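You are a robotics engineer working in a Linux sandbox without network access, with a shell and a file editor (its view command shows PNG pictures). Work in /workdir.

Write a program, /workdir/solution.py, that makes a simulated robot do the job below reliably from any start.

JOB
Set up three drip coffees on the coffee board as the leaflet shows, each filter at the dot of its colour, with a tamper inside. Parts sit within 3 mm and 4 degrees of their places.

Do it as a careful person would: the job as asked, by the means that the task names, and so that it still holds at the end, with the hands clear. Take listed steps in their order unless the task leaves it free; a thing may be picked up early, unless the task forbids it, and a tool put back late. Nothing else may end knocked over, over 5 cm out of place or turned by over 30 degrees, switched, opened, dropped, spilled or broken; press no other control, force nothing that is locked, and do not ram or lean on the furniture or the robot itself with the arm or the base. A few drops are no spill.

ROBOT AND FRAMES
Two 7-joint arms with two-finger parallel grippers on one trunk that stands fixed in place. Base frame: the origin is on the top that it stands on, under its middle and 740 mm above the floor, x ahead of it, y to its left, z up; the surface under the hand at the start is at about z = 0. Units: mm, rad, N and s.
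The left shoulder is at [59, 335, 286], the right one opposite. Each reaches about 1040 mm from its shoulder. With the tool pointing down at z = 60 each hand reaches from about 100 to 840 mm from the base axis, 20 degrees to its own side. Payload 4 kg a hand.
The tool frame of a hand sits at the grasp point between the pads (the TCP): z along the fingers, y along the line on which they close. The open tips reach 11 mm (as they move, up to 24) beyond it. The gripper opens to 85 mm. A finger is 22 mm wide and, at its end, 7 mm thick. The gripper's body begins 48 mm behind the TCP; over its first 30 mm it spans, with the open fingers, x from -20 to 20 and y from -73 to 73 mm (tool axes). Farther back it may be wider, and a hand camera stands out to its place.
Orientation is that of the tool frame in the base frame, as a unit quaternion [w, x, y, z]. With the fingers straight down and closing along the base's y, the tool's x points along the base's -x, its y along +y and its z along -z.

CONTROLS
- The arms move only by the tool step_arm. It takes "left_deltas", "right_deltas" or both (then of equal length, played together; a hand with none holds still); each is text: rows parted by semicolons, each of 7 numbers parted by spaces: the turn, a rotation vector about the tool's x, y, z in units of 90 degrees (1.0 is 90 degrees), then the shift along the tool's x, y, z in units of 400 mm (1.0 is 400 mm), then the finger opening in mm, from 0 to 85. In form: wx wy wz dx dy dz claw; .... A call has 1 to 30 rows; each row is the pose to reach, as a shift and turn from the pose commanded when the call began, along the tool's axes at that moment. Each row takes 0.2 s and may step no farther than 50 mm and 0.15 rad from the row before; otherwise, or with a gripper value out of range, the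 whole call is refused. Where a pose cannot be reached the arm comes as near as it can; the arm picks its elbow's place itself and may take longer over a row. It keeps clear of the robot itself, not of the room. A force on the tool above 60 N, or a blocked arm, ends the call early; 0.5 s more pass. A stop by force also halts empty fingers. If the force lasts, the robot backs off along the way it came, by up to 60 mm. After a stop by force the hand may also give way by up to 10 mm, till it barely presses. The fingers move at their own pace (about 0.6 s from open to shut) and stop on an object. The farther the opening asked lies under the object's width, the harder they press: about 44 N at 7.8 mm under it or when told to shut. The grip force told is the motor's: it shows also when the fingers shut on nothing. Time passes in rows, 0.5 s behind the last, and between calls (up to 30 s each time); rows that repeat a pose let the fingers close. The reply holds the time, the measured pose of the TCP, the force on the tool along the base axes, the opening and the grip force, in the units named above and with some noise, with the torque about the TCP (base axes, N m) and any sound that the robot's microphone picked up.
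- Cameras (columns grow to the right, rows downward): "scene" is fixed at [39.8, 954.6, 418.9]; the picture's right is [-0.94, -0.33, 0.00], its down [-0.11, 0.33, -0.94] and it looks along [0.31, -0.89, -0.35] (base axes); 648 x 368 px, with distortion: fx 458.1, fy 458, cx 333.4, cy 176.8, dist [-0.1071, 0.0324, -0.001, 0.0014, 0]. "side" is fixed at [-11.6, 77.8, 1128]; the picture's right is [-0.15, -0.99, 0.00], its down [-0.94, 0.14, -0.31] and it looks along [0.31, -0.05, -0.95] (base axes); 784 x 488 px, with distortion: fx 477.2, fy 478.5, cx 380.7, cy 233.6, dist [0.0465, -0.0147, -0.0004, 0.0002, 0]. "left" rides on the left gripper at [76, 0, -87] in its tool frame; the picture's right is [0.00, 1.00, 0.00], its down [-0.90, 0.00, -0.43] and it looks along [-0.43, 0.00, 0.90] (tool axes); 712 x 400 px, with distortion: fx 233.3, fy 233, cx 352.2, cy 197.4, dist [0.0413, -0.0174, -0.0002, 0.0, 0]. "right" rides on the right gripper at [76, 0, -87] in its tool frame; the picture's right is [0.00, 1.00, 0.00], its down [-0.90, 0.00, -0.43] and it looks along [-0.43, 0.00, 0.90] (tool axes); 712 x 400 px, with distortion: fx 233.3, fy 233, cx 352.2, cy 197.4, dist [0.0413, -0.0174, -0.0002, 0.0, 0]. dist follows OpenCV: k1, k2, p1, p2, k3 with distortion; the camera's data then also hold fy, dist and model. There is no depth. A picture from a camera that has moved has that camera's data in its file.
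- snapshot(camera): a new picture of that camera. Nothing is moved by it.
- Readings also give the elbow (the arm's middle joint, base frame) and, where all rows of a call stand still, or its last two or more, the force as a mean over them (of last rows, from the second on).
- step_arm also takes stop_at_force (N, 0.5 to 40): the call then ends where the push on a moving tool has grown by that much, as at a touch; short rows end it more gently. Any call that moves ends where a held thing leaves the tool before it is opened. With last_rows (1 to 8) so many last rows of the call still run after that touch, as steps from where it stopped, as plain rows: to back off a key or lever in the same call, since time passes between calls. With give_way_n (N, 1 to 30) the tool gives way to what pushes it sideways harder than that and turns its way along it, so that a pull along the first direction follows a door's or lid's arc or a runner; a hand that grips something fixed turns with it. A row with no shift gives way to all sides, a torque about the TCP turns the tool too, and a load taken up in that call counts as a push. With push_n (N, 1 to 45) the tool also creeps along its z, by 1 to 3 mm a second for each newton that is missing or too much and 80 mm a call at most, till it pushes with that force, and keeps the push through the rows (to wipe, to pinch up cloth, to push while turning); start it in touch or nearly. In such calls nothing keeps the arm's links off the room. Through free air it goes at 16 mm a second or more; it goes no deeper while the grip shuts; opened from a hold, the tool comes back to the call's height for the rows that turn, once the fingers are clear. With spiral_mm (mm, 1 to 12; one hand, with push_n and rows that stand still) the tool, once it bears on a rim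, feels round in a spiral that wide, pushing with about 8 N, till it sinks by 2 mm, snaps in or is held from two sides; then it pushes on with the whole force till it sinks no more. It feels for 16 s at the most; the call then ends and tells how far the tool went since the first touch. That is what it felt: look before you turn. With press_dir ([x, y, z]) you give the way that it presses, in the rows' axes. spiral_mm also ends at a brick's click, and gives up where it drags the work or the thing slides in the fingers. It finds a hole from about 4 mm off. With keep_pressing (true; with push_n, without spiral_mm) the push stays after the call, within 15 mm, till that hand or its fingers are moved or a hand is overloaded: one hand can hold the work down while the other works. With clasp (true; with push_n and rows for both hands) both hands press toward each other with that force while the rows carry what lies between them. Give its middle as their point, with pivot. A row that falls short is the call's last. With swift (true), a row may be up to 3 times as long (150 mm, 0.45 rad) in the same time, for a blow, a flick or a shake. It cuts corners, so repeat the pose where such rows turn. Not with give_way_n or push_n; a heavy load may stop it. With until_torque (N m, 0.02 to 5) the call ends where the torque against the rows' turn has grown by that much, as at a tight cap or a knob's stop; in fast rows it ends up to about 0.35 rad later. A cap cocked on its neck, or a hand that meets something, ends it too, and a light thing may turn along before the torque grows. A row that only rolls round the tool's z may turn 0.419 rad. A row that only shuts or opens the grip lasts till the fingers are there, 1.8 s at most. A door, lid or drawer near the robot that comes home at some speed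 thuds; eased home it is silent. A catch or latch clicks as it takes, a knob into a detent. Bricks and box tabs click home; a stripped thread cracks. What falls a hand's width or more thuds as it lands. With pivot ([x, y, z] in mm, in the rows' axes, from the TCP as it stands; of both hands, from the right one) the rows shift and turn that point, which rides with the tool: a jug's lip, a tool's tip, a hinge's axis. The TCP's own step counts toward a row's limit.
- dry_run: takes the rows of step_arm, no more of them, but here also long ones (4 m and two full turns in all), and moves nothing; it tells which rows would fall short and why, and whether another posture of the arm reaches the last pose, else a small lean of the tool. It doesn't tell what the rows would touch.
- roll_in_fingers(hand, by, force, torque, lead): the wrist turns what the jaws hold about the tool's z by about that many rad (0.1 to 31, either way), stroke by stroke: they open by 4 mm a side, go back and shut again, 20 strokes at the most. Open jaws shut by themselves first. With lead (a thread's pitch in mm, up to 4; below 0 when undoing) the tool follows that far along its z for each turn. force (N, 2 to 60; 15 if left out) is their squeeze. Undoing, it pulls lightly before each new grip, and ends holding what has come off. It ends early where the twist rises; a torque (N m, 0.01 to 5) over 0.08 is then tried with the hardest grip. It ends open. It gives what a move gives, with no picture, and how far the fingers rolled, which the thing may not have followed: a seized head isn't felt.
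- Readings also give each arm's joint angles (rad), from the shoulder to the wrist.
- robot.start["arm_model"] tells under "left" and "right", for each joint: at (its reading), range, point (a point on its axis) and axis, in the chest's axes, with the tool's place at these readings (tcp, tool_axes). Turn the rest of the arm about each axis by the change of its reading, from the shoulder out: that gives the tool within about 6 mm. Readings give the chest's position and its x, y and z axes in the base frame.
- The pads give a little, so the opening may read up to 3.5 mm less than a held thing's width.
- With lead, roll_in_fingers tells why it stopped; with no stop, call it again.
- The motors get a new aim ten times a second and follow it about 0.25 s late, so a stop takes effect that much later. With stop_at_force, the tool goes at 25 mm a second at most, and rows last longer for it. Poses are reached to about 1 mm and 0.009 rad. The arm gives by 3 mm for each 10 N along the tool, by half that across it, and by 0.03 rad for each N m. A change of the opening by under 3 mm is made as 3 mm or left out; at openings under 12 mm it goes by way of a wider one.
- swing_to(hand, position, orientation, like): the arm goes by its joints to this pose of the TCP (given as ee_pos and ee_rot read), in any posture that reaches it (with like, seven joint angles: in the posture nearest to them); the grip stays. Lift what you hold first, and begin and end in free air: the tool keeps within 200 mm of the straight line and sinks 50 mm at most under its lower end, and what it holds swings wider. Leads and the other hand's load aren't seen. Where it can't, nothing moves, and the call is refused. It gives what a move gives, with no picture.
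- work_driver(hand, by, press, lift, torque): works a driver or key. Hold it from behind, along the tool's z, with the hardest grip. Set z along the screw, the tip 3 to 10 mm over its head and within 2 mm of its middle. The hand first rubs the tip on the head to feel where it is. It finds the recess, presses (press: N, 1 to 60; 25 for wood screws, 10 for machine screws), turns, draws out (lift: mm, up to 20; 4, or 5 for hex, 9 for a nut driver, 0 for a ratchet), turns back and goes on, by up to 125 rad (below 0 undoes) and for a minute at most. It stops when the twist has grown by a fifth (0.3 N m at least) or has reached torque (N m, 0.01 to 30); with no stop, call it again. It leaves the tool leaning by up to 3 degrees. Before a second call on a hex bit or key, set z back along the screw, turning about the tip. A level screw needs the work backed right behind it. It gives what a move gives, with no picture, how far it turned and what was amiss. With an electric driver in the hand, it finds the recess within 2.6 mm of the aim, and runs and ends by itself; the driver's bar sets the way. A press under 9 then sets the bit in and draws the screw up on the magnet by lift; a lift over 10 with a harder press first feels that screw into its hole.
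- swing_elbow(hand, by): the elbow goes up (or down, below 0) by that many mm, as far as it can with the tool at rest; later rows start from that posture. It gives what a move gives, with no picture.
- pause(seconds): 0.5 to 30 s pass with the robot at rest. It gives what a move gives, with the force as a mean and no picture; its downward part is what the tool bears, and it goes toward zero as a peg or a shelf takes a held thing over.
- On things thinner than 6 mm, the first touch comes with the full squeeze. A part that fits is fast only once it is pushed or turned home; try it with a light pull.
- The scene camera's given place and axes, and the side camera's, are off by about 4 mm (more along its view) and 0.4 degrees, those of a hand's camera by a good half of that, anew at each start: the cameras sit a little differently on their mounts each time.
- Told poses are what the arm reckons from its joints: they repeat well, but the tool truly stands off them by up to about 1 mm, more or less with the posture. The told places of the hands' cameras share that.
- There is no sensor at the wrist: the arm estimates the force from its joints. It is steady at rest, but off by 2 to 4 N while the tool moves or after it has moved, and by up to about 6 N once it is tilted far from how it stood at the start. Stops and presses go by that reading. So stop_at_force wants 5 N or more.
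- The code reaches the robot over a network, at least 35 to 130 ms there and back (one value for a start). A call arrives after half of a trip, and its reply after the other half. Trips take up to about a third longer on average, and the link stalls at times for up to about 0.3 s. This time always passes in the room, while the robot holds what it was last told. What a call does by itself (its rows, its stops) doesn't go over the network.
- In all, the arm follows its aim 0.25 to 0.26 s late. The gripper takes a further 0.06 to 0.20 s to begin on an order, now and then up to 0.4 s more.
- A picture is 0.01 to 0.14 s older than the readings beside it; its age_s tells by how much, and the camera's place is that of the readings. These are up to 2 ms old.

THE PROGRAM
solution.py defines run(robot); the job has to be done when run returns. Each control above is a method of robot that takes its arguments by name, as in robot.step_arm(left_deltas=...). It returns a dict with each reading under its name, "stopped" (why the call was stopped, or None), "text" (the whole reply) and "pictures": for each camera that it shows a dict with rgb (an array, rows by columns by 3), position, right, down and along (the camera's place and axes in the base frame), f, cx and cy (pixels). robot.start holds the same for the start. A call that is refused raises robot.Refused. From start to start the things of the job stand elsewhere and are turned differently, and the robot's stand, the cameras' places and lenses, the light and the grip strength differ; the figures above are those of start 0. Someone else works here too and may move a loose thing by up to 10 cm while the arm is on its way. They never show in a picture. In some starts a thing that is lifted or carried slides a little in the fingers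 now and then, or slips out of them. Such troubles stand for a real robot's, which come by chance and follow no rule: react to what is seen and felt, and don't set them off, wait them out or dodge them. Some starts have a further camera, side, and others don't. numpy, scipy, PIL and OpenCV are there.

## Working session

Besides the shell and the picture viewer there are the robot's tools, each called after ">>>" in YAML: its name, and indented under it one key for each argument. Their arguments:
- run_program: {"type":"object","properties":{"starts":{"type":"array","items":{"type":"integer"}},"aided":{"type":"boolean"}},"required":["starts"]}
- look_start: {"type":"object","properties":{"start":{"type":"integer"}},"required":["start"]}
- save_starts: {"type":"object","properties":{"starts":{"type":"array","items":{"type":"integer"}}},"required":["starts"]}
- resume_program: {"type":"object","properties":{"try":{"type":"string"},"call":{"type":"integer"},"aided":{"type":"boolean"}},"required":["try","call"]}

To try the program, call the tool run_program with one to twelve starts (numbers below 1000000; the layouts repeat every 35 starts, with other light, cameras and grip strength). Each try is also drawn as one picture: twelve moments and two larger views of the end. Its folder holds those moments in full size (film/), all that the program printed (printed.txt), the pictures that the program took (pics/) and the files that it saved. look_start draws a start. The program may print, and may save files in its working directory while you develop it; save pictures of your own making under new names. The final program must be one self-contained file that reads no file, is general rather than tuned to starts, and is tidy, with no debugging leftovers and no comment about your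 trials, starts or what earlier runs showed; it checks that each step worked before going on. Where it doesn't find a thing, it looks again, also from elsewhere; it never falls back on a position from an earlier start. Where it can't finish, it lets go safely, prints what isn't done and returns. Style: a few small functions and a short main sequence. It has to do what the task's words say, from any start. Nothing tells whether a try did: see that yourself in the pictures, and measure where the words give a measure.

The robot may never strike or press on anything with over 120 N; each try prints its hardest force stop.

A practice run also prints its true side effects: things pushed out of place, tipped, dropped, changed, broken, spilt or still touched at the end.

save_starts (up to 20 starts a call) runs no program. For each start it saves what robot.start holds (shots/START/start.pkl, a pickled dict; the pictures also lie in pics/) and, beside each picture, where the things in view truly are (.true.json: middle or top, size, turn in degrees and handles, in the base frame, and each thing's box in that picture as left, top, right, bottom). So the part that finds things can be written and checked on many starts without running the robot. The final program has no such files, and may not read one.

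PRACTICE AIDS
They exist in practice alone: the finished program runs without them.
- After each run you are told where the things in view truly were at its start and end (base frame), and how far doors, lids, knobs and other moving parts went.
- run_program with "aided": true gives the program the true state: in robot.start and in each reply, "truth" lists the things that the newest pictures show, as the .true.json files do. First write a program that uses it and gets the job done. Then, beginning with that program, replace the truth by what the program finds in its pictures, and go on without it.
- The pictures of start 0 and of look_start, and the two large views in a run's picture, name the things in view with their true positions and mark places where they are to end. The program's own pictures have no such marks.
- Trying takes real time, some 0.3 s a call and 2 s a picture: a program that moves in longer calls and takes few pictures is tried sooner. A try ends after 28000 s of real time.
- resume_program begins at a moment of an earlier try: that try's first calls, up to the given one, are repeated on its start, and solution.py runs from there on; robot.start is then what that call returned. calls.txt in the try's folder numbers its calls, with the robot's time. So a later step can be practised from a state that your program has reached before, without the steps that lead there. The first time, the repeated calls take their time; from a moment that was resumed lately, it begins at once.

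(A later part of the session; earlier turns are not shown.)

>>> run_program:
  starts: [2,4,6,13,14]
  aided: true

```text
start 2: the program ran to its end; ended at 443 s after 338 calls; force stops 0; side effects: none; picture: runs/008_start2/film.png
truly, at the start (base frame, mm): small coffee glass middle [140.0, 185.0, 41.0], turned -12.0 degrees; red drip plate middle [331.0, 330.0, 8.0], turned -7.0 degrees; red filter cup middle [493.0, -59.0, 30.0], turned -63.0 degrees; coffee tamper middle [167.0, -414.0, 18.0], turned -158.0 degrees; red filter lid middle [317.0, -241.0, 14.0], turned 160.0 degrees; small coffee glass middle [449.0, 300.0, 41.0], turned 66.0 degrees; blue drip plate middle [446.0, 417.0, 8.0], turned 105.0 degrees; blue filter cup middle [316.0, -413.0, 30.0], turned -75.0 degrees; coffee tamper middle [456.0, -554.0, 18.0], turned -73.0 degrees; blue filter lid middle [574.0, -352.0, 14.0], turned 152.0 degrees; small coffee glass middle [468.0, 134.0, 41.0], turned -99.0 degrees; gold drip plate middle [174.0, 348.0, 8.0], turned -19.0 degrees; gold filter cup middle [226.0, -14.0, 30.0], turned -169.0 degrees; coffee tamper middle [403.0, -437.0, 18.0], turned -98.0 degrees; gold filter lid middle [130.0, -92.0, 14.0], turned -70.0 degrees; coffee board middle [338.0, 0.0, 12.0], turned -90.0 degrees
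truly, at the end (base frame, mm): small coffee glass middle [344.0, 0.0, 57.0], turned -29.0 degrees; red drip plate middle [344.0, 109.0, 100.0], turned -61.0 degrees; red filter cup middle [345.0, 108.0, 126.0], turned -7.0 degrees; coffee tamper middle [344.0, 0.0, 136.0], turned 50.0 degrees; red filter lid middle [345.0, 108.0, 164.0], turned -132.0 degrees; small coffee glass middle [345.0, -109.0, 57.0], turned -2.0 degrees; blue drip plate middle [344.0, -1.0, 100.0], turned 27.0 degrees; blue filter cup middle [344.0, 0.0, 126.0], turned -1.0 degrees; coffee tamper middle [344.0, -107.0, 136.0], turned -5.0 degrees; blue filter lid middle [345.0, -1.0, 164.0], turned -156.0 degrees; small coffee glass middle [344.0, 108.0, 57.0], turned -111.0 degrees; gold drip plate middle [345.0, -107.0, 100.0], turned -145.0 degrees; gold filter cup middle [344.0, -108.0, 126.0], turned 122.0 degrees; coffee tamper middle [345.0, 108.0, 136.0], turned -25.0 degrees; gold filter lid middle [345.0, -107.0, 164.0], turned -75.0 degrees
ht [454.96   0.51  47.49   0.52   0.  ] 0.93
gripped 12.8
put [ 344. -108.  118.] [359.76  -0.66 166.2    0.52  -0.  ] 0.01
SLID [-0.   -1.87 -0.2 ] 0
  touch t376.9 err [0.5 0.1 3.2]
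seated at tamper [ 0.43 -0.09  0.21]
RESULT tamper [0.  1.  0.5] 0
pick red lid [ 317. -241.    0.] right [271.97  -0.33  39.47   1.05   0.  ] 0.65
gripped 14.7
put [344. 108. 150.] [521.68  -1.   189.4    0.52   0.  ] 0.0
seated at red lid [ 0.12  0.07 -0.3 ]
RESULT red lid [1. 0. 0.] 0
pick blue lid [ 574. -352.    0.] right [514.47   0.04  39.47   0.52   0.  ] 1.05
gripped 14.7
put [344.   0. 150.] [435.04  -0.86 189.8    0.52   0.  ] 0.01
seated at blue lid [ 0.46  0.39 -0.4 ]
RESULT blue lid [ 1. -1.  0.] 0
pick gold lid [130. -92.   0.] right [249.99  -1.27  40.8    1.03   0.21] 1.23
gripped 14.7
put [ 344. -108.  150.] [363.42  -0.66 191.1    0.52   0.21] 0.02
  touch t435.3 err [0.3 0.7 2.7]
seated at gold lid [ 0.42  0.69 -0.31]
RESULT gold lid [1. 1. 0.] 0
wall 697.423552274704 cpu 5.059352284
............................................................................................................................................................................................................................................................................................................................................................................................................................................................................................................................................................................................................................................................................................................................................................................................................................................................................................................................................................................................................................................................................................................................................................................................................................................................................................................................................................................................................................................................................................................................................................

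start 4: the program ran to its end; ended at 462 s after 354 calls; force stops 0; side effects: none; picture: runs/008_start4/film.png
truly, at the start (base frame, mm): small coffee glass middle [422.0, 17.0, 41.0], turned 5.0 degrees; red drip plate middle [354.0, 216.0, 8.0], turned 169.0 degrees; red filter cup middle [311.0, -495.0, 30.0], turned 78.0 degrees; coffee tamper middle [166.0, -232.0, 18.0], turned -7.0 degrees; red filter lid middle [108.0, -83.0, 14.0], turned -93.0 degrees; small coffee glass middle [92.0, 118.0, 41.0], turned -53.0 degrees; blue drip plate middle [581.0, 221.0, 8.0], turned -96.0 degrees; blue filter cup middle [424.0, -222.0, 30.0], turned 19.0 degrees; coffee tamper middle [227.0, -322.0, 18.0], turned 73.0 degrees; blue filter lid middle [347.0, -308.0, 14.0], turned -172.0 degrees; small coffee glass middle [424.0, 108.0, 41.0], turned -42.0 degrees; gold drip plate middle [387.0, 393.0, 8.0], turned -71.0 degrees; gold filter cup middle [411.0, -104.0, 30.0], turned -115.0 degrees; coffee tamper middle [427.0, -370.0, 18.0], turned 73.0 degrees; gold filter lid middle [163.0, -531.0, 14.0], turned -111.0 degrees; leaflet middle [592.0, -77.0, 133.0], turned -89.0 degrees
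truly, at the end (base frame, mm): small coffee glass middle [295.0, 58.0, 57.0], turned -78.0 degrees; red drip plate middle [294.0, 57.0, 100.0], turned 127.0 degrees; red filter cup middle [295.0, 58.0, 126.0], turned 170.0 degrees; coffee tamper middle [294.0, 57.0, 136.0], turned 23.0 degrees; red filter lid middle [295.0, 59.0, 164.0], turned -103.0 degrees; small coffee glass middle [294.0, -158.0, 57.0], turned -36.0 degrees; blue drip plate middle [295.0, -50.0, 100.0], turned -173.0 degrees; blue filter cup middle [295.0, -51.0, 126.0], turned 67.0 degrees; coffee tamper middle [295.0, -50.0, 136.0], turned 105.0 degrees; blue filter lid middle [295.0, -50.0, 164.0], turned -179.0 degrees; small coffee glass middle [294.0, -50.0, 57.0], turned -84.0 degrees; gold drip plate middle [295.0, -159.0, 100.0], turned -161.0 degrees; gold filter cup middle [294.0, -158.0, 126.0], turned -172.0 degrees; coffee tamper middle [294.0, -158.0, 136.0], turned 85.0 degrees; gold filter lid middle [294.0, -158.0, 164.0], turned -13.0 degrees
pped 14.8
put [294. -50. 150.] [442.84  -1.02 190.     0.53  -0.22] 0.02
  touch t416.8 err [-0.1 -0.5  2.7]
seated at blue lid [-0.14 -0.52 -0.3 ]
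RESULT blue lid [1. 0. 0.] 0
pick gold lid [ 163. -531.    0.] right [234.12   1.13  40.32   0.75   0.59] 3.64
gripped 14.8
put [ 294. -158.  150.] [301.17  -0.62 190.5    0.51   0.6 ] 0.02
  t438.3 move right [ 308.  -156.4  236.5] yaw 0.11 tilt 0.60 err [  42.  -314.1   -0.1] w 6.0 F [1.3, -2.1, 0.1] q [-0.991  0.602 -0.597  1.557  0.033  1.595  2.587] stopped in row 10 (right hand): the held thing left the tool; the commanded pose is now the measured one ['heard: thud']
TROUBLE travel [ 350.  -470.5  236.4] 6.0
lies [ 313. -467.    0.] 0
pick gold lid [ 313. -467.    0.] right [287.58   0.5   39.47   0.52   0.  ] 0.59
gripped 14.8
put [ 294. -158.  150.] [290.3   -0.63 189.3    0.52  -0.  ] 0.01
  touch t455.9 err [ 0.4 -0.2  2.2]
seated at gold lid [ 0.39 -0.25 -0.8 ]
RESULT gold lid [0. 0. 0.] 0
wall 723.6569163799286 cpu 5.572546429
............................................................................................................................................................................................................................................................................................................................................................................................................................................................................................................................................................................................................................................................................................................................................................................................................................................................................................................................................................................................................................................................................................................................................................................................................................................................................................................................................................................................................................................................................................................................................................

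start 6: the program ran to its end; ended at 437 s after 348 calls; force stops 0; side effects: none; picture: runs/008_start6/film.png
truly, at the start (base frame, mm): small coffee glass middle [161.0, 228.0, 41.0], turned 28.0 degrees; red drip plate middle [340.0, 514.0, 8.0], turned -128.0 degrees; red filter cup middle [413.0, -427.0, 30.0], turned 112.0 degrees; coffee tamper middle [189.0, -413.0, 18.0], turned 21.0 degrees; red filter lid middle [53.0, -163.0, 14.0], turned 47.0 degrees; small coffee glass middle [172.0, 350.0, 41.0], turned -19.0 degrees; blue drip plate middle [487.0, 431.0, 8.0], turned 119.0 degrees; blue filter cup middle [169.0, 40.0, 30.0], turned -37.0 degrees; coffee tamper middle [267.0, -272.0, 18.0], turned -114.0 degrees; blue filter lid middle [384.0, -119.0, 14.0], turned 7.0 degrees; small coffee glass middle [444.0, 290.0, 41.0], turned 177.0 degrees; gold drip plate middle [348.0, 337.0, 8.0], turned -107.0 degrees; gold filter cup middle [206.0, -83.0, 30.0], turned -95.0 degrees; coffee tamper middle [671.0, -189.0, 18.0], turned -127.0 degrees; gold filter lid middle [444.0, -268.0, 14.0], turned 15.0 degrees; leaflet middle [626.0, 112.0, 133.0], turned -84.0 degrees
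truly, at the end (base frame, mm): small coffee glass middle [345.0, 100.0, 57.0], turned -41.0 degrees; red drip plate middle [344.0, 208.0, 100.0], turned -155.0 degrees; red filter cup middle [344.0, 208.0, 126.0], turned 157.0 degrees; coffee tamper middle [345.0, -9.0, 136.0], turned 138.0 degrees; red filter lid middle [344.0, 208.0, 164.0], turned 112.0 degrees; small coffee glass middle [344.0, -8.0, 57.0], turned -146.0 degrees; blue drip plate middle [343.0, 99.0, 100.0], turned 111.0 degrees; blue filter cup middle [344.0, 100.0, 126.0], turned -54.0 degrees; coffee tamper middle [344.0, 208.0, 136.0], turned -108.0 degrees; blue filter lid middle [344.0, 101.0, 164.0], turned -66.0 degrees; small coffee glass middle [344.0, 208.0, 57.0], turned 159.0 degrees; gold drip plate middle [343.0, -9.0, 100.0], turned 163.0 degrees; gold filter cup middle [345.0, -9.0, 126.0], turned -91.0 degrees; coffee tamper middle [344.0, 100.0, 136.0], turned -97.0 degrees; gold filter lid middle [345.0, -9.0, 164.0], turned 22.0 degrees
2   0.  ] 0.74
gripped 12.8
put [344.  -8. 118.] [429.25  -0.85 165.4    0.52  -0.  ] 0.01
  touch t357.4 err [ 0.4 -0.1  3. ]
seated at tamper [0.48 0.05 0.  ]
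RESULT tamper [1.  0.  0.5] 0
pick red lid [  53. -163.    0.] left [493.05  -1.58  39.47   0.52   0.  ] 1.03
gripped 14.8
put [344. 208. 150.] [308.48  -0.41 189.2    0.52  -0.01] 0.0
  touch t391.1 err [-0.5 -0.4  2.6]
seated at red lid [-0.47 -0.36 -0.4 ]
RESULT red lid [0. 0. 0.] 0
pick blue lid [ 384. -119.    0.] left [553.69  -0.95  39.47   2.09   0.  ] 1.44
gripped 14.8
put [344. 100. 150.] [365.27  -0.68 190.3    0.52   0.  ] 0.01
SLID [-0.23 -0.78  4.9 ] 0
  touch t410.3 err [0.3 0.1 3. ]
seated at blue lid [ 0.37 -0.06  0.01]
RESULT blue lid [0. 1. 0.] 0
pick gold lid [ 444. -268.    0.] left [707.4   -1.    40.8    0.53  -0.21] 2.07
gripped 14.8
put [344.  -8. 150.] [437.97  -0.88 190.6    0.53  -0.21] 0.02
seated at gold lid [ 0.49 -1.36 -0.57]
RESULT gold lid [ 1. -1.  0.] 0
wall 674.838730096817 cpu 5.643557202
............................................................................................................................................................................................................................................................................................................................................................................................................................................................................................................................................................................................................................................................................................................................................................................................................................................................................................................................................................................................................................................................................................................................................................................................................................................................................................................................................................................................................................................................................................................................................................

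start 13: the program ran to its end; ended at 417 s after 350 calls; force stops 0; side effects: none; picture: runs/008_start13/film.png
truly, at the start (base frame, mm): small coffee glass middle [400.0, 118.0, 41.0], turned 83.0 degrees; red drip plate middle [211.0, 389.0, 8.0], turned 108.0 degrees; red filter cup middle [427.0, -49.0, 30.0], turned -56.0 degrees; coffee tamper middle [279.0, -416.0, 18.0], turned 26.0 degrees; red filter lid middle [96.0, -13.0, 14.0], turned 85.0 degrees; small coffee glass middle [284.0, 502.0, 41.0], turned 96.0 degrees; blue drip plate middle [469.0, 451.0, 8.0], turned -42.0 degrees; blue filter cup middle [126.0, -226.0, 30.0], turned -110.0 degrees; coffee tamper middle [347.0, -276.0, 18.0], turned -15.0 degrees; blue filter lid middle [289.0, -151.0, 14.0], turned -155.0 degrees; small coffee glass middle [341.0, 385.0, 41.0], turned -95.0 degrees; gold drip plate middle [85.0, 560.0, 8.0], turned 55.0 degrees; gold filter cup middle [462.0, -160.0, 30.0], turned -51.0 degrees; coffee tamper middle [643.0, -155.0, 18.0], turned 98.0 degrees; gold filter lid middle [138.0, 99.0, 14.0], turned -49.0 degrees; leaflet middle [584.0, 159.0, 133.0], turned -88.0 degrees
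truly, at the end (base frame, mm): small coffee glass middle [294.0, 150.0, 57.0], turned 137.0 degrees; red drip plate middle [295.0, 259.0, 100.0], turned -80.0 degrees; red filter cup middle [427.0, -49.0, 30.0], turned -56.0 degrees; coffee tamper middle [279.0, -416.0, 18.0], turned 26.0 degrees; red filter lid middle [294.0, 258.0, 114.0], turned 86.0 degrees; small coffee glass middle [377.0, 34.0, 41.0], turned 2.0 degrees; blue drip plate middle [294.0, 151.0, 100.0], turned -81.0 degrees; blue filter cup middle [126.0, -226.0, 30.0], turned -110.0 degrees; coffee tamper middle [286.0, 10.0, 42.0], turned 34.0 degrees; blue filter lid middle [294.0, 151.0, 143.0], turned -131.0 degrees; small coffee glass middle [295.0, 258.0, 57.0], turned -117.0 degrees; gold drip plate middle [376.0, 62.0, 90.0], turned -84.0 degrees; gold filter cup middle [462.0, -160.0, 30.0], turned -51.0 degrees; coffee tamper middle [294.0, 149.0, 118.0], turned 159.0 degrees; gold filter lid middle [411.0, 83.0, 14.0], turned 97.0 degrees
276  1.744  0.155  0.935  2.482] None ['heard: thud']
RESULT tamper [ -6.  -19.  -93.5] 0
pick red lid [ 96. -13.   0.] right [319.26  -1.43  41.01   1.55   0.42] 2.55
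gripped 14.7
put [294. 258. 150.] [634.8   -1.18 190.8    1.3    0.42] 0.12
seated at red lid [ 0.09 -0.67 -2.5 ]
RESULT red lid [  0.   0. -50.] 0
pick blue lid [ 289. -151.    0.] right [290.88  -0.66  39.47   0.52   0.  ] 0.59
gripped 14.7
put [294. 150. 150.] [534.04  -1.12 189.1    0.52  -0.  ] 0.01
seated at blue lid [ 0.48  0.29 -3.4 ]
RESULT blue lid [  0.   1. -21.] 0
pick gold lid [138.  99.   0.] right [436.17  -1.39  39.47   1.31   0.  ] 1.01
gripped 14.7
put [294.  42. 150.] [440.06  -1.01 189.2    0.52  -0.  ] 0.01
seated at gold lid [ 0.06  0.21 -2.8 ]
  t409.7 move right [294.   42.5 186.3] yaw 0.49 tilt -0.00 err [-0.   0.1  0. ] w 21.8 F [0.1, -0.8, 0.9] q [ 0.841  0.447 -0.236  1.712  0.12   0.993  2.503] None ['heard: thud']
RESULT gold lid [ 117.   41. -150.] 0
wall 646.4581608772278 cpu 7.41528546
............................................................................................................................................................................................................................................................................................................................................................................................................................................................................................................................................................................................................................................................................................................................................................................................................................................................................................................................................................................................................................................................................................................................................................................................................................................................................................................................................................................................................................................................................................................................................................

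start 14: the program ran to its end; ended at 349 s after 337 calls; force stops 0; side effects: none; picture: runs/008_start14/film.png
truly, at the start (base frame, mm): small coffee glass middle [166.0, 111.0, 41.0], turned 126.0 degrees; red drip plate middle [458.0, 429.0, 8.0], turned 180.0 degrees; red filter cup middle [399.0, -52.0, 30.0], turned -169.0 degrees; coffee tamper middle [182.0, -231.0, 18.0], turned 139.0 degrees; red filter lid middle [225.0, -47.0, 14.0], turned 164.0 degrees; small coffee glass middle [399.0, 529.0, 41.0], turned -32.0 degrees; blue drip plate middle [462.0, 304.0, 8.0], turned 12.0 degrees; blue filter cup middle [129.0, -108.0, 30.0], turned -61.0 degrees; coffee tamper middle [331.0, -165.0, 18.0], turned 48.0 degrees; blue filter lid middle [588.0, -92.0, 14.0], turned -4.0 degrees; small coffee glass middle [218.0, 383.0, 41.0], turned -122.0 degrees; gold drip plate middle [54.0, 482.0, 8.0], turned 156.0 degrees; gold filter cup middle [477.0, 122.0, 30.0], turned -32.0 degrees; coffee tamper middle [499.0, -43.0, 18.0], turned -109.0 degrees; gold filter lid middle [448.0, -199.0, 14.0], turned 3.0 degrees; leaflet middle [649.0, 226.0, 133.0], turned -89.0 degrees
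truly, at the end (base frame, mm): small coffee glass middle [166.0, 111.0, 41.0], turned 126.0 degrees; red drip plate middle [344.0, 307.0, 100.0], turned 175.0 degrees; red filter cup middle [399.0, -52.0, 30.0], turned -169.0 degrees; coffee tamper middle [182.0, -231.0, 18.0], turned 139.0 degrees; red filter lid middle [225.0, -47.0, 14.0], turned 164.0 degrees; small coffee glass middle [345.0, 91.0, 57.0], turned -42.0 degrees; blue drip plate middle [345.0, 199.0, 26.0], turned 8.0 degrees; blue filter cup middle [129.0, -108.0, 30.0], turned -61.0 degrees; coffee tamper middle [331.0, -165.0, 18.0], turned 48.0 degrees; blue filter lid middle [588.0, -92.0, 14.0], turned -4.0 degrees; small coffee glass middle [345.0, 308.0, 57.0], turned -160.0 degrees; gold drip plate middle [418.0, 139.0, 21.0], turned -40.0 degrees; gold filter cup middle [344.0, 91.0, 124.0], turned -43.0 degrees; coffee tamper middle [499.0, -43.0, 18.0], turned -109.0 degrees; gold filter lid middle [448.0, -199.0, 14.0], turned 3.0 degrees
lies [ 448. -199.    0.] 0
pick gold lid [ 448. -199.    0.] left [656.02  -0.94  39.47   0.52   0.  ] 1.32
  t334.1 move left [ 448. -199.  199.] yaw -0.41 tilt 0.00 err [-23.  245.7  51.5] w 38.4 F [2.5, -1.8, -1.5] q [ 3.061 -0.993  1.592  1.375  0.815  1.719  1.901] None ['left hand out of reach, approached as far as the arm can: row 2 (row 2: joint 1 at its end (1 is at the shoulder); short by 32.0 mm and 0.052 rad)']
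TROUBLE travel [425.   46.7 250.5] 38.4
lies [ 448. -199.    0.] 0
pick gold lid [ 448. -199.    0.] left [656.02  -0.94  39.47   0.52   0.  ] 1.32
  t339.3 move left [ 448. -199.  199.] yaw -0.41 tilt 0.00 err [-22.8 247.4  51.3] w 37.6 F [1.1, -1.1, 0.8] q [ 3.058 -1.009  1.564  1.379  0.833  1.735  1.887] None ['left hand out of reach, approached as far as the arm can: row 2 (row 2: joint 1 at its end (1 is at the shoulder); short by 35.0 mm and 0.052 rad)']
TROUBLE travel [425.2  48.4 250.3] 37.6
lies [ 448. -199.    0.] 0
wall 560.4362938404083 cpu 6.795021187
............................................................................................................................................................................................................................................................................................................................................................................................................................................................................................................................................................................................................................................................................................................................................................................................................................................................................................................................................................................................................................................................................................................................................................................................................................................................................................................................................................................................................................................................................................................................................................
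```

```bash
cd /workdir/runs; for d in $(ls -d 0* | tail -5); do echo == $d; cut -c1-330 $d/printed.txt | grep -v "^  touch\|^gripped\|^put\|^pick\|^seated\|^leaflet\|^RESULT\|^\.\.\."; done
```

```text
== 008_start13
moved 62.64 [340.1 384.8 113.9]
moved 30.08 [401.5 367.3 142.2]
  t138.0 move left [355.5  -2.4 193.9] yaw -0.63 tilt 0.00 err [22.2 35.6 -0.9] w 57.3 F [0.0, -0.5, -1.9] q [ 3.061 -0.901  1.651  1.752  0.918  1.396  2.07 ] None ['left hand out of reach, approached as far as the arm can: row 18 (row 18: joint 1 at its end (1 is at the shoulder); short by 5.0 mm and 0.017 rad)']
TROUBLE travel [377.7  33.2 193. ] 57.3
  t139.2 move left [377.7  33.2 193. ] yaw -0.51 tilt -0.00 err [0.1 1.  0.9] w 85.1 F [0.3, -1.3, -0.8] q [ 3.058 -0.899  1.649  1.754  0.916  1.395  2.072] None ['heard: thud']
lies [377.  34.   0.] 0
  t142.2 move left [377.  34. 143.] yaw -0.23 tilt 0.00 err [ 0.3  1.  29.7] w 80.0 F [0.2, 0.7, 0.8] q [ 3.06  -0.963  1.632  1.791  0.983  1.395  1.81 ] None ['left hand out of reach, approached as far as the arm can: row 4 (row 4: joint 1 at its end (1 is at the shoulder); short by 30.0 mm and 0.087 rad)']
TROUBLE travel [377.3  35.  172.7] 80.0
lies [377.  34.   0.] 0
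  t146.6 move left [377.  34. 143.] yaw -0.23 tilt 0.00 err [ 0.5  1.5 24.1] w 80.0 F [0.0, 0.8, 0.4] q [ 3.065 -0.955  1.66   1.796  0.977  1.37   1.754] None ['left hand out of reach, approached as far as the arm can: row 4 (row 4: joint 1 at its end (1 is at the shoulder); short by 24.0 mm and 0.017 rad)']
TROUBLE travel [377.5  35.5 167.1] 80.0
lies [377.  34.   0.] 0
  t151.0 move left [377.  34. 143.] yaw -0.23 tilt 0.00 err [ 1.1  1.  23.7] w 80.0 F [-0.9, -0.5, 0.4] q [ 3.063 -0.948  1.669  1.798  0.972  1.356  1.747] None ['left hand out of reach, approached as far as the arm can: row 4 (row 4: joint 1 at its end (1 is at the shoulder); short by 24.0 mm and 0.0 rad)']
TROUBLE travel [378.1  35.  166.7] 80.0
lies [377.  34.   0.] 0
  t221.7 move left [339.6   9.  145. ] yaw -0.63 tilt 0.21 err [37.  52.8 -0.1] w 77.4 F [0.1, 0.2, 0.6] q [ 3.06  -1.154  1.588  1.688  0.972  1.592  2.011] None ['left hand out of reach, approached as far as the arm can: row 26 (row 26: joint 1 at its end (1 is at the shoulder); short by 27.0 mm and 0.07 rad)']
TROUBLE travel [376.6  61.8 144.9] 77.4
lies [376.  62.  82.] 0
  t227.3 move left [427. -49. 151.] yaw -0.54 tilt 0.00 err [-48.9 109.2  96.7] w 78.4 F [0.3, 0.1, 0.5] q [ 3.063 -0.897  1.649  1.513  0.728  1.665  2.19 ] None ['left hand out of reach, approached as far as the arm can: row 2 (row 2: joint 1 at its end (1 is at the shoulder); short by 36.0 mm and 0.052 rad)']
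TROUBLE travel [378.1  60.2 247.7] 78.4
lies [427. -49.   0.] 0
  t230.8 move left [427. -49. 151.] yaw -0.54 tilt 0.00 err [-45.7 107.8  96.5] w 78.4 F [0.6, 0.3, 0.2] q [ 3.06  -0.911  1.627  1.513  0.75   1.67   2.178] None ['left hand out of reach, approached as far as the arm can: row 2 (row 2: joint 1 at its end (1 is at the shoulder); short by 35.0 mm and 0.052 rad)']
TROUBLE travel [381.3  58.8 247.5] 78.4
lies [427. -49.   0.] 0
  t234.5 move left [427. -49. 151.] yaw -0.54 tilt 0.00 err [-44.3 106.9  99. ] w 78.4 F [0.7, 0.5, 0.4] q [ 3.061 -0.897  1.635  1.508  0.745  1.667  2.178] None ['left hand out of reach, approached as far as the arm can: row 2 (row 2: joint 1 at its end (1 is at the shoulder); short by 37.0 mm and 0.052 rad)']
TROUBLE travel [382.7  57.9 250. ] 78.4
lies [427. -49.   0.] 0
  t238.4 move left [427. -49. 151.] yaw -0.54 tilt 0.00 err [-41.8 104.7  96.9] w 78.4 F [0.9, 0.1, 0.8] q [ 3.061 -0.906  1.635  1.504  0.75   1.66   2.185] None ['left hand out of reach, approached as far as the arm can: row 2 (row 2: joint 1 at its end (1 is at the shoulder); short by 34.0 mm and 0.052 rad)']
TROUBLE travel [385.2  55.7 247.9] 78.4
lies [427. -49.   0.] 0
  t242.6 move left [ 118.  -206.1  151. ] yaw -1.19 tilt -0.21 err [267.1 262.5  98.2] w 78.4 F [0.3, -0.1, 1.0] q [ 3.058 -0.923  1.599  1.51   0.777  1.679  2.157] None ['left hand out of reach, approached as far as the arm can: row 2 (row 2: joint 1 at its end (1 is at the shoulder); short by 33.0 mm and 0.07 rad)']
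TROUBLE travel [385.1  56.4 249.2] 78.4
lies [ 126. -226.    0.] 0
  t247.9 move left [ 118.  -206.1  151. ] yaw -1.19 tilt -0.21 err [266.9 261.8 100.3] w 78.4 F [0.4, 0.0, 0.2] q [ 3.061 -0.887  1.641  1.51   0.747  1.655  2.183] None ['left hand out of reach, approached as far as the arm can: row 2 (row 2: joint 1 at its end (1 is at the shoulder); short by 34.0 mm and 0.07 rad)']
TROUBLE travel [384.9  55.7 251.3] 78.4
lies [ 126. -226.    0.] 0
  t251.7 move left [ 118.  -206.1  151. ] yaw -1.19 tilt -0.21 err [266.3 259.8  99.4] w 78.4 F [-0.1, -0.7, 1.2] q [ 3.061 -0.866  1.67   1.515  0.726  1.623  2.204] None ['left hand out of reach, approached as far as the arm can: row 2 (row 2: joint 1 at its end (1 is at the shoulder); short by 30.0 mm and 0.07 rad)']
TROUBLE travel [384.3  53.7 250.4] 78.4
lies [ 126. -226.    0.] 0
  t257.0 move left [ 118.  -206.1  151. ] yaw -1.19 tilt -0.21 err [268.  259.9  99.5] w 78.4 F [-0.8, -0.3, 0.4] q [ 3.06  -0.894  1.628  1.517  0.763  1.648  2.173] None ['left hand out of reach, approached as far as the arm can: row 2 (row 2: joint 1 at its end (1 is at the shoulder); short by 34.0 mm and 0.087 rad)']
TROUBLE travel [386.   53.8 250.5] 78.4
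lies [ 126. -226.    0.] 0
  t260.8 move left [ 462. -160.  151.] yaw -0.36 tilt 0.00 err [-75.  213.6  99.7] w 78.4 F [0.7, -0.3, 0.6] q [ 3.061 -0.951  1.55   1.513  0.819  1.703  2.121] None ['left hand out of reach, approached as far as the arm can: row 2 (row 2: joint 1 at its end (1 is at the shoulder); short by 34.0 mm and 0.017 rad)']
TROUBLE travel [387.   53.6 250.7] 78.4
lies [ 462. -160.    0.] 0
  t264.5 move left [ 462. -160.  151.] yaw -0.36 tilt 0.00 err [-73.3 212.8  99.3] w 78.4 F [0.0, -0.3, 0.5] q [ 3.063 -0.923  1.588  1.513  0.798  1.676  2.14 ] None ['left hand out of reach, approached as far as the arm can: row 2 (row 2: joint 1 at its end (1 is at the shoulder); short by 33.0 mm and 0.017 rad)']
TROUBLE travel [388.7  52.8 250.3] 78.4
lies [ 462. -160.    0.] 0
  t268.3 move left [ 462. -160.  151.] yaw -0.36 tilt 0.00 err [-71.2 211.4  98.2] w 78.4 F [0.0, -0.2, 1.8] q [ 3.06  -0.927  1.588  1.511  0.801  1.665  2.136] None ['left hand out of reach, approached as far as the arm can: row 2 (row 2: joint 1 at its end (1 is at the shoulder); short by 31.0 mm and 0.017 rad)']
TROUBLE travel [390.8  51.4 249.2] 78.4
lies [ 462. -160.    0.] 0
  t273.5 move left [ 462. -160.  151.] yaw -0.36 tilt 0.00 err [-69.7 211.5 100.1] w 78.4 F [-0.2, 0.0, 0.3] q [ 3.063 -0.967  1.527  1.51   0.848  1.71   2.094] None ['left hand out of reach, approached as far as the arm can: row 2 (row 2: joint 1 at its end (1 is at the shoulder); short by 35.0 mm and 0.017 rad)']
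TROUBLE travel [392.3  51.5 251.1] 78.4
lies [ 462. -160.    0.] 0
  t277.6 move left [ 347. -276.  151.] yaw -0.60 tilt 0.00 err [ 47.3 325.6  98.9] w 36.5 F [0.2, -0.6, 0.4] q [ 3.06  -0.958  1.541  1.51   0.841  1.691  2.103] None ['left hand out of reach, approached as far as the arm can: row 2 (row 2: joint 1 at its end (1 is at the shoulder); short by 30.0 mm and 0.017 rad)']
TROUBLE travel [394.3  49.6 249.9] 36.5
lies [ 643. -155.    0.] 0
  t282.1 move left [ 619.6 -144.2  151. ] yaw -0.43 tilt -0.21 err [-224.5  194.1   99.1] w 36.5 F [-0.2, 1.0, -0.1] q [ 3.061 -0.913  1.602  1.511  0.805  1.653  2.138] None ['left hand out of reach, approached as far as the arm can: row 2 (row 2: joint 1 at its end (1 is at the shoulder); short by 36.0 mm and 0.035 rad)']
TROUBLE travel [395.1  49.9 250.1] 36.5
lies [ 643. -155.    0.] 0
  t286.0 move left [ 619.6 -144.2  151. ] yaw -0.43 tilt -0.21 err [-221.   192.1   99.8] w 35.5 F [-0.3, 0.5, 1.0] q [ 3.06  -0.935  1.573  1.501  0.827  1.669  2.119] None ['left hand out of reach, approached as far as the arm can: row 2 (row 2: joint 1 at its end (1 is at the shoulder); short by 33.0 mm and 0.035 rad)']
TROUBLE travel [398.6  47.9 250.8] 35.5
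lies [ 643. -155.    0.] 0
  t290.4 move left [ 619.6 -144.2  151. ] yaw -0.43 tilt -0.21 err [-218.5  193.3   99.9] w 36.5 F [0.1, 0.1, 0.5] q [ 3.06  -0.972  1.52   1.504  0.873  1.705  2.079] None ['left hand out of reach, approached as far as the arm can: row 2 (row 2: joint 1 at its end (1 is at the shoulder); short by 36.0 mm and 0.035 rad)']
TROUBLE travel [401.1  49.1 250.9] 36.5
lies [ 643. -155.    0.] 0
  t294.4 move left [ 347. -276.  151.] yaw -0.60 tilt 0.00 err [ 54.3 322.3  99. ] w 35.5 F [0.0, -0.5, 0.3] q [ 3.06  -0.901  1.625  1.503  0.801  1.628  2.147] None ['left hand out of reach, approached as far as the arm can: row 2 (row 2: joint 1 at its end (1 is at the shoulder); short by 29.0 mm and 0.017 rad)']
TROUBLE travel [401.3  46.3 250. ] 35.5
lies [ 643. -155.    0.] 0
  t300.3 move left [ 619.6 -144.2  151. ] yaw -0.43 tilt -0.21 err [-217.8  191.3   99.1] w 36.5 F [-0.2, 0.3, -0.3] q [ 3.056 -0.892  1.63   1.508  0.798  1.62   2.152] None ['left hand out of reach, approached as far as the arm can: row 2 (row 2: joint 1 at its end (1 is at the shoulder); short by 37.0 mm and 0.035 rad)']
TROUBLE travel [401.8  47.1 250.1] 36.5
lies [ 643. -155.    0.] 0
  t354.1 move right [293.7  41.9 162.7] yaw 0.48 tilt 0.00 err [-0.1  0.2  0.2] w 20.5 F [-0.6, -0.8, -0.7] q [ 0.813  0.487 -0.276  1.744  0.155  0.935  2.482] None ['heard: thud']
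  t409.7 move right [294.   42.5 186.3] yaw 0.49 tilt -0.00 err [-0.   0.1  0. ] w 21.8 F [0.1, -0.8, 0.9] q [ 0.841  0.447 -0.236  1.712  0.12   0.993  2.503] None ['heard: thud']
wall 646.4581608772278 cpu 7.41528546
== 008_start14
  t102.3 move left [166.  111.  113.7] yaw -0.60 tilt 0.00 err [-0.4  0.9 30.4] w 80.3 F [2.1, -4.3, -0.3] q [ 3.053 -0.496  1.618  2.398  0.684  0.84   1.817] None ['left hand out of reach, approached as far as the arm can: row 1 (row 1: joint 1 at its end (1 is at the shoulder); short by 30.0 mm and 0.0 rad)']
  t103.2 move left [166.  111.  106.7] yaw -0.60 tilt 0.00 err [-0.4  0.9 37.4] w 80.3 F [2.1, -4.4, 0.0] q [ 3.053 -0.496  1.618  2.398  0.684  0.84   1.817] None ['left hand out of reach, approached as far as the arm can: row 1 (row 1: joint 1 at its end (1 is at the shoulder); short by 37.0 mm and 0.017 rad)']
  t103.9 move left [166.  111.   75.7] yaw -0.60 tilt 0.00 err [-0.1  0.2 67.4] w 80.3 F [2.0, -5.0, 0.4] q [ 3.061 -0.517  1.613  2.396  0.707  0.852  1.789] None ['left hand out of reach, approached as far as the arm can: row 1 (row 1: joint 1 at its end (1 is at the shoulder); short by 33.0 mm and 0.017 rad)']
SLID [ 64.48 108.48 101.19] 0
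SLID [-10.22 106.28  17.33] 0
  t111.9 move left [419.2  -8.3 289.2] yaw 0.09 tilt -0.00 err [ 0.8 39.8 -4.1] w 47.2 F [1.1, -1.8, 0.4] q [ 3.065 -0.824  1.616  1.459  0.824  1.611  1.669] None ['left hand out of reach, approached as far as the arm can: row 2 (row 2: joint 1 at its end (1 is at the shoulder); short by 5.0 mm and 0.0 rad)']
  t112.9 move left [419.2  -8.3 275.2] yaw 0.09 tilt -0.00 err [ 1.6 39.7 10.4] w 47.2 F [0.0, -2.0, -0.5] q [ 3.061 -0.81   1.634  1.459  0.81   1.593  1.677] None ['left hand out of reach, approached as far as the arm can: row 1 (row 1: joint 1 at its end (1 is at the shoulder); short by 20.0 mm and 0.0 rad)']
  t115.0 move left [421.3  31.6 340.7] yaw 0.10 tilt -0.00 err [ -1.    1.2 -50.7] w 67.2 F [1.4, -2.3, -0.8] q [ 3.056 -0.803  1.63   1.454  0.805  1.6    1.682] None ['left hand out of reach, approached as far as the arm can: row 1 (row 1: joint 1 at its end (1 is at the shoulder); short by 23.0 mm and 0.0 rad)']
SLID [-0.81 -1.96 -0.18] 1
  t190.0 move left [340.3  91.2 125.4] yaw 0.61 tilt -0.42 err [66.4 46.3 20.9] w 77.2 F [-0.1, -2.6, -3.1] q [ 3.063 -1.047  1.571  2.093  1.33   1.677  0.552] None ['left hand out of reach, approached as far as the arm can: row 1 (row 1: joint 1 at its end (1 is at the shoulder); short by 7.0 mm and 0.0 rad)']
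TROUBLE hover [406.7 137.5 146.3] 77.2
  t191.0 move left [406.7 137.5 146.3] yaw 0.62 tilt -0.42 err [0.  0.  0.1] w 85.2 F [0.1, -2.6, -3.0] q [ 3.063 -1.047  1.571  2.093  1.33   1.677  0.552] None ['heard: thud']
lies [418. 139.  13.] 32
  t195.6 move left [399. -52. 151.] yaw -0.32 tilt 0.00 err [14.6 96.1 49.2] w 78.4 F [1.0, -2.5, -1.0] q [ 3.054 -0.874  1.623  1.82   1.098  1.41   1.328] None ['left hand out of reach, approached as far as the arm can: row 6 (row 6: joint 1 at its end (1 is at the shoulder); short by 9.0 mm and 0.052 rad)']
TROUBLE travel [413.6  44.1 200.2] 78.4
lies [399. -52.   0.] 0
  t200.2 move left [399. -52. 151.] yaw -0.32 tilt 0.00 err [14.5 87.4 89.7] w 78.4 F [2.3, -3.6, -0.1] q [ 3.065 -0.824  1.597  1.71   1.014  1.482  1.449] None ['left hand out of reach, approached as far as the arm can: row 2 (row 2: joint 1 at its end (1 is at the shoulder); short by 17.0 mm and 0.052 rad)']
TROUBLE travel [413.5  35.4 240.7] 78.4
lies [399. -52.   0.] 0
  t203.5 move left [399. -52. 151.] yaw -0.32 tilt 0.00 err [14.3 84.2 94.9] w 78.4 F [0.6, -4.0, -1.8] q [ 3.06  -0.846  1.555  1.702  1.03   1.508  1.454] None ['left hand out of reach, approached as far as the arm can: row 2 (row 2: joint 1 at its end (1 is at the shoulder); short by 27.0 mm and 0.087 rad)']
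TROUBLE travel [413.3  32.2 245.9] 78.4
lies [399. -52.   0.] 0
  t207.0 move left [399. -52. 151.] yaw -0.32 tilt 0.00 err [15.4 85.5 98.7] w 78.4 F [0.2, -3.2, 0.7] q [ 3.063 -0.771  1.644  1.686  0.958  1.447  1.52 ] None ['left hand out of reach, approached as far as the arm can: row 2 (row 2: joint 1 at its end (1 is at the shoulder); short by 33.0 mm and 0.105 rad)']
TROUBLE travel [414.4  33.5 249.7] 78.4
lies [399. -52.   0.] 0
  t210.4 move left [ 129. -108.  151.] yaw -0.37 tilt 0.00 err [278.1 137.3  96.7] w 78.4 F [3.4, -2.6, 2.4] q [ 3.061 -0.813  1.583  1.703  0.993  1.475  1.484] None ['left hand out of reach, approached as far as the arm can: row 2 (row 2: joint 1 at its end (1 is at the shoulder); short by 30.0 mm and 0.035 rad)']
TROUBLE travel [407.1  29.3 247.7] 78.4
lies [ 129. -108.    0.] 0
  t213.7 move left [ 129. -108.  151.] yaw -0.37 tilt 0.00 err [279.6 137.7  97.7] w 78.4 F [2.5, -3.5, -0.7] q [ 3.061 -0.806  1.593  1.7    0.986  1.468  1.496] None ['left hand out of reach, approached as far as the arm can: row 2 (row 2: joint 1 at its end (1 is at the shoulder); short by 37.0 mm and 0.052 rad)']
TROUBLE travel [408.6  29.7 248.7] 78.4
lies [ 129. -108.    0.] 0
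  t216.9 move left [ 129. -108.  151.] yaw -0.37 tilt 0.00 err [281.7 138.4  99.4] w 78.4 F [1.3, -2.7, 0.9] q [ 3.058 -0.777  1.627  1.693  0.958  1.443  1.517] None ['left hand out of reach, approached as far as the arm can: row 2 (row 2: joint 1 at its end (1 is at the shoulder); short by 39.0 mm and 0.052 rad)']
TROUBLE travel [410.7  30.4 250.4] 78.4
lies [ 129. -108.    0.] 0
  t220.3 move left [ 129. -108.  151.] yaw -0.37 tilt 0.00 err [281.2 138.3 100.3] w 78.4 F [-0.8, -2.8, 1.0] q [ 3.06  -0.777  1.62   1.696  0.967  1.447  1.506] None ['left hand out of reach, approached as far as the arm can: row 2 (row 2: joint 1 at its end (1 is at the shoulder); short by 37.0 mm and 0.052 rad)']
TROUBLE travel [410.2  30.3 251.3] 78.4
lies [ 129. -108.    0.] 0
  t241.9 move left [499. -43. 199.] yaw -0.18 tilt 0.00 err [-108.1   95.8    5. ] w 36.4 F [0.6, -1.3, -0.9] q [ 3.063 -1.054  1.649  1.47   0.763  1.663  1.943] None ['left hand out of reach, approached as far as the arm can: row 3 (row 3: joint 1 at its end (1 is at the shoulder); short by 10.0 mm and 0.017 rad)']
TROUBLE travel [390.9  52.8 204. ] 36.4
  t245.7 move left [391.1  53.  250. ] yaw -0.17 tilt 0.30 err [ -0.4   1.8 -23. ] w 85.2 F [1.2, -1.4, 0.2] q [ 3.06  -1.004  1.653  1.443  0.723  1.686  1.957] None ['left hand out of reach, approached as far as the arm can: row 2 (row 2: joint 1 at its end (1 is at the shoulder); short by 23.0 mm and 0.0 rad)']
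lies [499. -43.   0.] 0
  t247.4 move left [499. -43. 199.] yaw -0.18 tilt 0.00 err [-105.8   96.8   28.2] w 36.8 F [-0.4, -2.7, 0.6] q [ 3.063 -1.005  1.655  1.433  0.726  1.689  1.96 ] None ['left hand out of reach, approached as far as the arm can: row 2 (row 2: joint 1 at its end (1 is at the shoulder); short by 35.0 mm and 0.07 rad)']
TROUBLE travel [393.2  53.8 227.2] 36.8
lies [499. -43.   0.] 0
  t251.2 move left [499. -43. 199.] yaw -0.18 tilt 0.00 err [-100.6   96.3   50.4] w 36.4 F [2.5, -0.3, -0.2] q [ 3.06  -0.944  1.686  1.395  0.675  1.693  2.005] None ['left hand out of reach, approached as far as the arm can: row 2 (row 2: joint 1 at its end (1 is at the shoulder); short by 34.0 mm and 0.07 rad)']
TROUBLE travel [398.4  53.3 249.4] 36.4
lies [499. -43.   0.] 0
  t255.0 move left [499. -43. 199.] yaw -0.18 tilt 0.00 err [-97.2  95.9  49.6] w 36.0 F [1.9, -2.4, 0.6] q [ 3.058 -1.002  1.595  1.393  0.752  1.74   1.934] None ['left hand out of reach, approached as far as the arm can: row 2 (row 2: joint 1 at its end (1 is at the shoulder); short by 34.0 mm and 0.07 rad)']
TROUBLE travel [401.8  52.9 248.6] 36.0
lies [499. -43.   0.] 0
  t258.4 move left [499. -43. 199.] yaw -0.18 tilt 0.00 err [-93.3  95.6  49.8] w 36.4 F [2.8, -2.2, -0.1] q [ 3.061 -0.972  1.642  1.386  0.728  1.716  1.962] None ['left hand out of reach, approached as far as the arm can: row 2 (row 2: joint 1 at its end (1 is at the shoulder); short by 33.0 mm and 0.052 rad)']
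TROUBLE travel [405.7  52.6 248.8] 36.4
lies [499. -43.   0.] 0
  t263.7 move left [499. -43. 199.] yaw -0.18 tilt 0.00 err [-93.   96.3  50.3] w 36.4 F [0.3, -1.5, 1.1] q [ 3.063 -0.951  1.674  1.384  0.705  1.702  1.983] None ['left hand out of reach, approached as far as the arm can: row 2 (row 2: joint 1 at its end (1 is at the shoulder); short by 36.0 mm and 0.07 rad)']
TROUBLE travel [406.   53.3 249.3] 36.4
lies [499. -43.   0.] 0
  t267.6 move left [499. -43. 199.] yaw -0.18 tilt 0.00 err [-89.6  95.3  50. ] w 36.0 F [2.1, -1.6, -0.1] q [ 3.058 -0.949  1.674  1.386  0.712  1.691  1.977] None ['left hand out of reach, approached as far as the arm can: row 2 (row 2: joint 1 at its end (1 is at the shoulder); short by 33.0 mm and 0.052 rad)']
TROUBLE travel [409.4  52.3 249. ] 36.0
lies [499. -43.   0.] 0
  t272.8 move left [499. -43. 199.] yaw -0.18 tilt 0.00 err [-88.4  95.7  51.5] w 36.4 F [2.3, 0.3, -0.3] q [ 3.056 -0.972  1.637  1.381  0.738  1.716  1.95 ] None ['left hand out of reach, approached as far as the arm can: row 2 (row 2: joint 1 at its end (1 is at the shoulder); short by 35.0 mm and 0.07 rad)']
TROUBLE travel [410.6  52.7 250.5] 36.4
lies [499. -43.   0.] 0
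  t276.4 move left [499. -43. 199.] yaw -0.18 tilt 0.00 err [-87.6  96.3  51.7] w 36.4 F [1.2, -4.4, -0.4] q [ 3.056 -0.969  1.637  1.384  0.744  1.714  1.948] None ['left hand out of reach, approached as far as the arm can: row 2 (row 2: joint 1 at its end (1 is at the shoulder); short by 35.0 mm and 0.07 rad)']
TROUBLE travel [411.4  53.3 250.7] 36.4
lies [499. -43.   0.] 0
  t280.0 move left [499. -43. 199.] yaw -0.18 tilt 0.00 err [-86.3  95.5  51.4] w 36.4 F [1.0, -2.4, 0.0] q [ 3.061 -0.96   1.656  1.377  0.733  1.709  1.96 ] None ['left hand out of reach, approached as far as the arm can: row 2 (row 2: joint 1 at its end (1 is at the shoulder); short by 33.0 mm and 0.052 rad)']
TROUBLE travel [412.7  52.5 250.4] 36.4
lies [499. -43.   0.] 0
  t283.9 move left [499. -43. 199.] yaw -0.18 tilt 0.00 err [-83.7  94.3  50.4] w 36.0 F [-1.4, -0.1, -0.8] q [ 3.058 -0.963  1.655  1.377  0.738  1.702  1.963] None ['left hand out of reach, approached as far as the arm can: row 2 (row 2: joint 1 at its end (1 is at the shoulder); short by 32.0 mm and 0.052 rad)']
TROUBLE travel [415.3  51.3 249.4] 36.0
lies [499. -43.   0.] 0
  t287.9 move left [499. -43. 199.] yaw -0.18 tilt 0.00 err [-81.4  94.4  51.4] w 36.4 F [1.5, -1.7, -0.7] q [ 3.06  -0.965  1.648  1.372  0.749  1.709  1.955] None ['left hand out of reach, approached as far as the arm can: row 2 (row 2: joint 1 at its end (1 is at the shoulder); short by 33.0 mm and 0.052 rad)']
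TROUBLE travel [417.6  51.4 250.4] 36.4
lies [499. -43.   0.] 0
  t293.1 move left [225. -47. 199.] yaw -0.63 tilt 0.00 err [193.5  98.7  51.3] w 38.0 F [1.8, -0.8, 0.1] q [ 3.058 -0.974  1.634  1.37   0.757  1.714  1.941] None ['left hand out of reach, approached as far as the arm can: row 2 (row 2: joint 1 at its end (1 is at the shoulder); short by 40.0 mm and 0.105 rad)']
TROUBLE travel [418.5  51.7 250.3] 38.0
lies [225. -47.   0.] 0
  t298.2 move left [225. -47. 199.] yaw -0.63 tilt 0.00 err [193.5  99.   51.6] w 37.6 F [1.8, -2.7, -0.8] q [ 3.058 -0.97   1.635  1.375  0.763  1.712  1.936] None ['left hand out of reach, approached as far as the arm can: row 2 (row 2: joint 1 at its end (1 is at the shoulder); short by 39.0 mm and 0.105 rad)']
TROUBLE travel [418.5  52.  250.6] 37.6
lies [225. -47.   0.] 0
  t301.9 move left [225. -47. 199.] yaw -0.63 tilt 0.00 err [190.5  95.5  50.2] w 38.4 F [1.9, -1.8, 0.8] q [ 3.06  -0.97   1.63   1.388  0.763  1.7    1.932] None ['left hand out of reach, approached as far as the arm can: row 2 (row 2: joint 1 at its end (1 is at the shoulder); short by 34.0 mm and 0.087 rad)']
TROUBLE travel [415.5  48.5 249.2] 38.4
lies [225. -47.   0.] 0
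  t306.6 move left [225. -47. 199.] yaw -0.63 tilt 0.00 err [191.6  95.8  51.8] w 38.4 F [1.5, -2.4, 0.2] q [ 3.06  -0.967  1.63   1.384  0.766  1.702  1.93 ] None ['left hand out of reach, approached as far as the arm can: row 2 (row 2: joint 1 at its end (1 is at the shoulder); short by 40.0 mm and 0.105 rad)']
TROUBLE travel [416.6  48.8 250.8] 38.4
lies [225. -47.   0.] 0
  t311.7 move left [588. -92. 199.] yaw -0.15 tilt 0.00 err [-169.7  141.8   51.6] w 38.4 F [0.1, -2.6, -2.0] q [ 3.06  -0.934  1.684  1.382  0.726  1.674  1.962] None ['left hand out of reach, approached as far as the arm can: row 2 (row 2: joint 1 at its end (1 is at the shoulder); short by 37.0 mm and 0.035 rad)']
TROUBLE travel [418.3  49.8 250.6] 38.4
lies [588. -92.   0.] 0
  t315.6 move left [588. -92. 199.] yaw -0.15 tilt 0.00 err [-167.6  141.2   51.6] w 38.4 F [0.0, -2.0, 1.2] q [ 3.063 -0.937  1.681  1.377  0.738  1.679  1.958] None ['left hand out of reach, approached as far as the arm can: row 2 (row 2: joint 1 at its end (1 is at the shoulder); short by 36.0 mm and 0.035 rad)']
TROUBLE travel [420.4  49.2 250.6] 38.4
lies [588. -92.   0.] 0
  t319.3 move left [588. -92. 199.] yaw -0.15 tilt 0.00 err [-165.7  141.1   50.9] w 38.4 F [1.4, -0.8, -1.2] q [ 3.06  -0.96   1.648  1.375  0.764  1.695  1.936] None ['left hand out of reach, approached as far as the arm can: row 2 (row 2: joint 1 at its end (1 is at the shoulder); short by 36.0 mm and 0.035 rad)']
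TROUBLE travel [422.3  49.1 249.9] 38.4
lies [588. -92.   0.] 0
  t323.1 move left [588. -92. 199.] yaw -0.15 tilt 0.00 err [-165.8  141.2   51.3] w 38.4 F [1.2, -1.8, -0.4] q [ 3.06  -0.981  1.614  1.375  0.789  1.714  1.915] None ['left hand out of reach, approached as far as the arm can: row 2 (row 2: joint 1 at its end (1 is at the shoulder); short by 37.0 mm and 0.035 rad)']
TROUBLE travel [422.2  49.2 250.3] 38.4
lies [588. -92.   0.] 0
  t326.7 move left [ 448. -199.  199.] yaw -0.41 tilt 0.00 err [-25.6 248.2  50.4] w 38.4 F [2.5, -0.8, 1.6] q [ 3.06  -0.99   1.604  1.377  0.799  1.719  1.906] None ['left hand out of reach, approached as far as the arm can: row 2 (row 2: joint 1 at its end (1 is at the shoulder); short by 34.0 mm and 0.052 rad)']
TROUBLE travel [422.4  49.2 249.4] 38.4
lies [ 448. -199.    0.] 0
  t330.4 move left [ 448. -199.  199.] yaw -0.41 tilt 0.00 err [-25.3 248.1  51.3] w 37.6 F [2.5, -1.9, 2.0] q [ 3.061 -0.991  1.593  1.379  0.81   1.724  1.897] None ['left hand out of reach, approached as far as the arm can: row 2 (row 2: joint 1 at its end (1 is at the shoulder); short by 35.0 mm and 0.052 rad)']
TROUBLE travel [422.7  49.1 250.3] 37.6
lies [ 448. -199.    0.] 0
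  t334.1 move left [ 448. -199.  199.] yaw -0.41 tilt 0.00 err [-23.  245.7  51.5] w 38.4 F [2.5, -1.8, -1.5] q [ 3.061 -0.993  1.592  1.375  0.815  1.719  1.901] None ['left hand out of reach, approached as far as the arm can: row 2 (row 2: joint 1 at its end (1 is at the shoulder); short by 32.0 mm and 0.052 rad)']
TROUBLE travel [425.   46.7 250.5] 38.4
lies [ 448. -199.    0.] 0
  t339.3 move left [ 448. -199.  199.] yaw -0.41 tilt 0.00 err [-22.8 247.4  51.3] w 37.6 F [1.1, -1.1, 0.8] q [ 3.058 -1.009  1.564  1.379  0.833  1.735  1.887] None ['left hand out of reach, approached as far as the arm can: row 2 (row 2: joint 1 at its end (1 is at the shoulder); short by 35.0 mm and 0.052 rad)']
TROUBLE travel [425.2  48.4 250.3] 37.6
lies [ 448. -199.    0.] 0
wall 560.4362938404083 cpu 6.795021187
== 008_start2
moved 54.49 [ 314.9 -412.9   92.3]
SLID [-0.   -1.87 -0.2 ] 0
wall 697.423552274704 cpu 5.059352284
== 008_start4
  t382.4 move left [108. -83. 199.] yaw -0.15 tilt 0.00 err [-3.7  0.3 -1.6] w 38.0 F [0.6, 0.7, -0.8] q [ 0.976  0.464 -0.689  1.758  0.333  1.044  1.506] None []
TROUBLE travel [104.3 -82.7 197.4] 38.0
lies [108. -83.   0.] 0
  t438.3 move right [ 308.  -156.4  236.5] yaw 0.11 tilt 0.60 err [  42.  -314.1   -0.1] w 6.0 F [1.3, -2.1, 0.1] q [-0.991  0.602 -0.597  1.557  0.033  1.595  2.587] stopped in row 10 (right hand): the held thing left the tool; the commanded pose is now the measured one ['heard: thud']
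TROUBLE travel [ 350.  -470.5  236.4] 6.0
lies [ 313. -467.    0.] 0
wall 723.6569163799286 cpu 5.572546429
== 008_start6
SLID [ 0.85 -0.66  0.63] 2
SLID [0.02 0.86 0.23] 2
moved 62.51 [ 275.  -274.1   73.1]
moved 13.15 [ 295.4 -209.1  199.8]
SLID [0.4  0.02 4.93] 0
  t325.5 move right [ 262.8 -295.8  222.3] yaw -1.15 tilt -0.42 err [ 0.9 -0.5  0.7] w 2.0 F [-0.6, -0.7, 1.7] q [ 0.806 -0.072  0.035  2.332  0.452  1.079  0.963] stopped in row 17 (right hand): the held thing left the tool; the commanded pose is now the measured one ['heard: thud']
TROUBLE travel [ 263.7 -296.3  223. ] 2.0
lies [ 259. -306.    0.] 0
  t339.4 move right [397.1   9.9 222.7] yaw 0.32 tilt 0.21 err [ -18.1 -220.6    0.5] w 3.2 F [-0.3, -1.0, 0.2] q [ 0.18   0.323 -0.14   1.785 -0.038  1.234  2.751] stopped in row 6 (right hand): the held thing left the tool; the commanded pose is now the measured one ['heard: thud']
TROUBLE travel [ 379.  -210.7  223.2] 3.2
lies [ 356. -205.    0.] 0
SLID [-0.23 -0.78  4.9 ] 0
wall 674.838730096817 cpu 5.643557202
```

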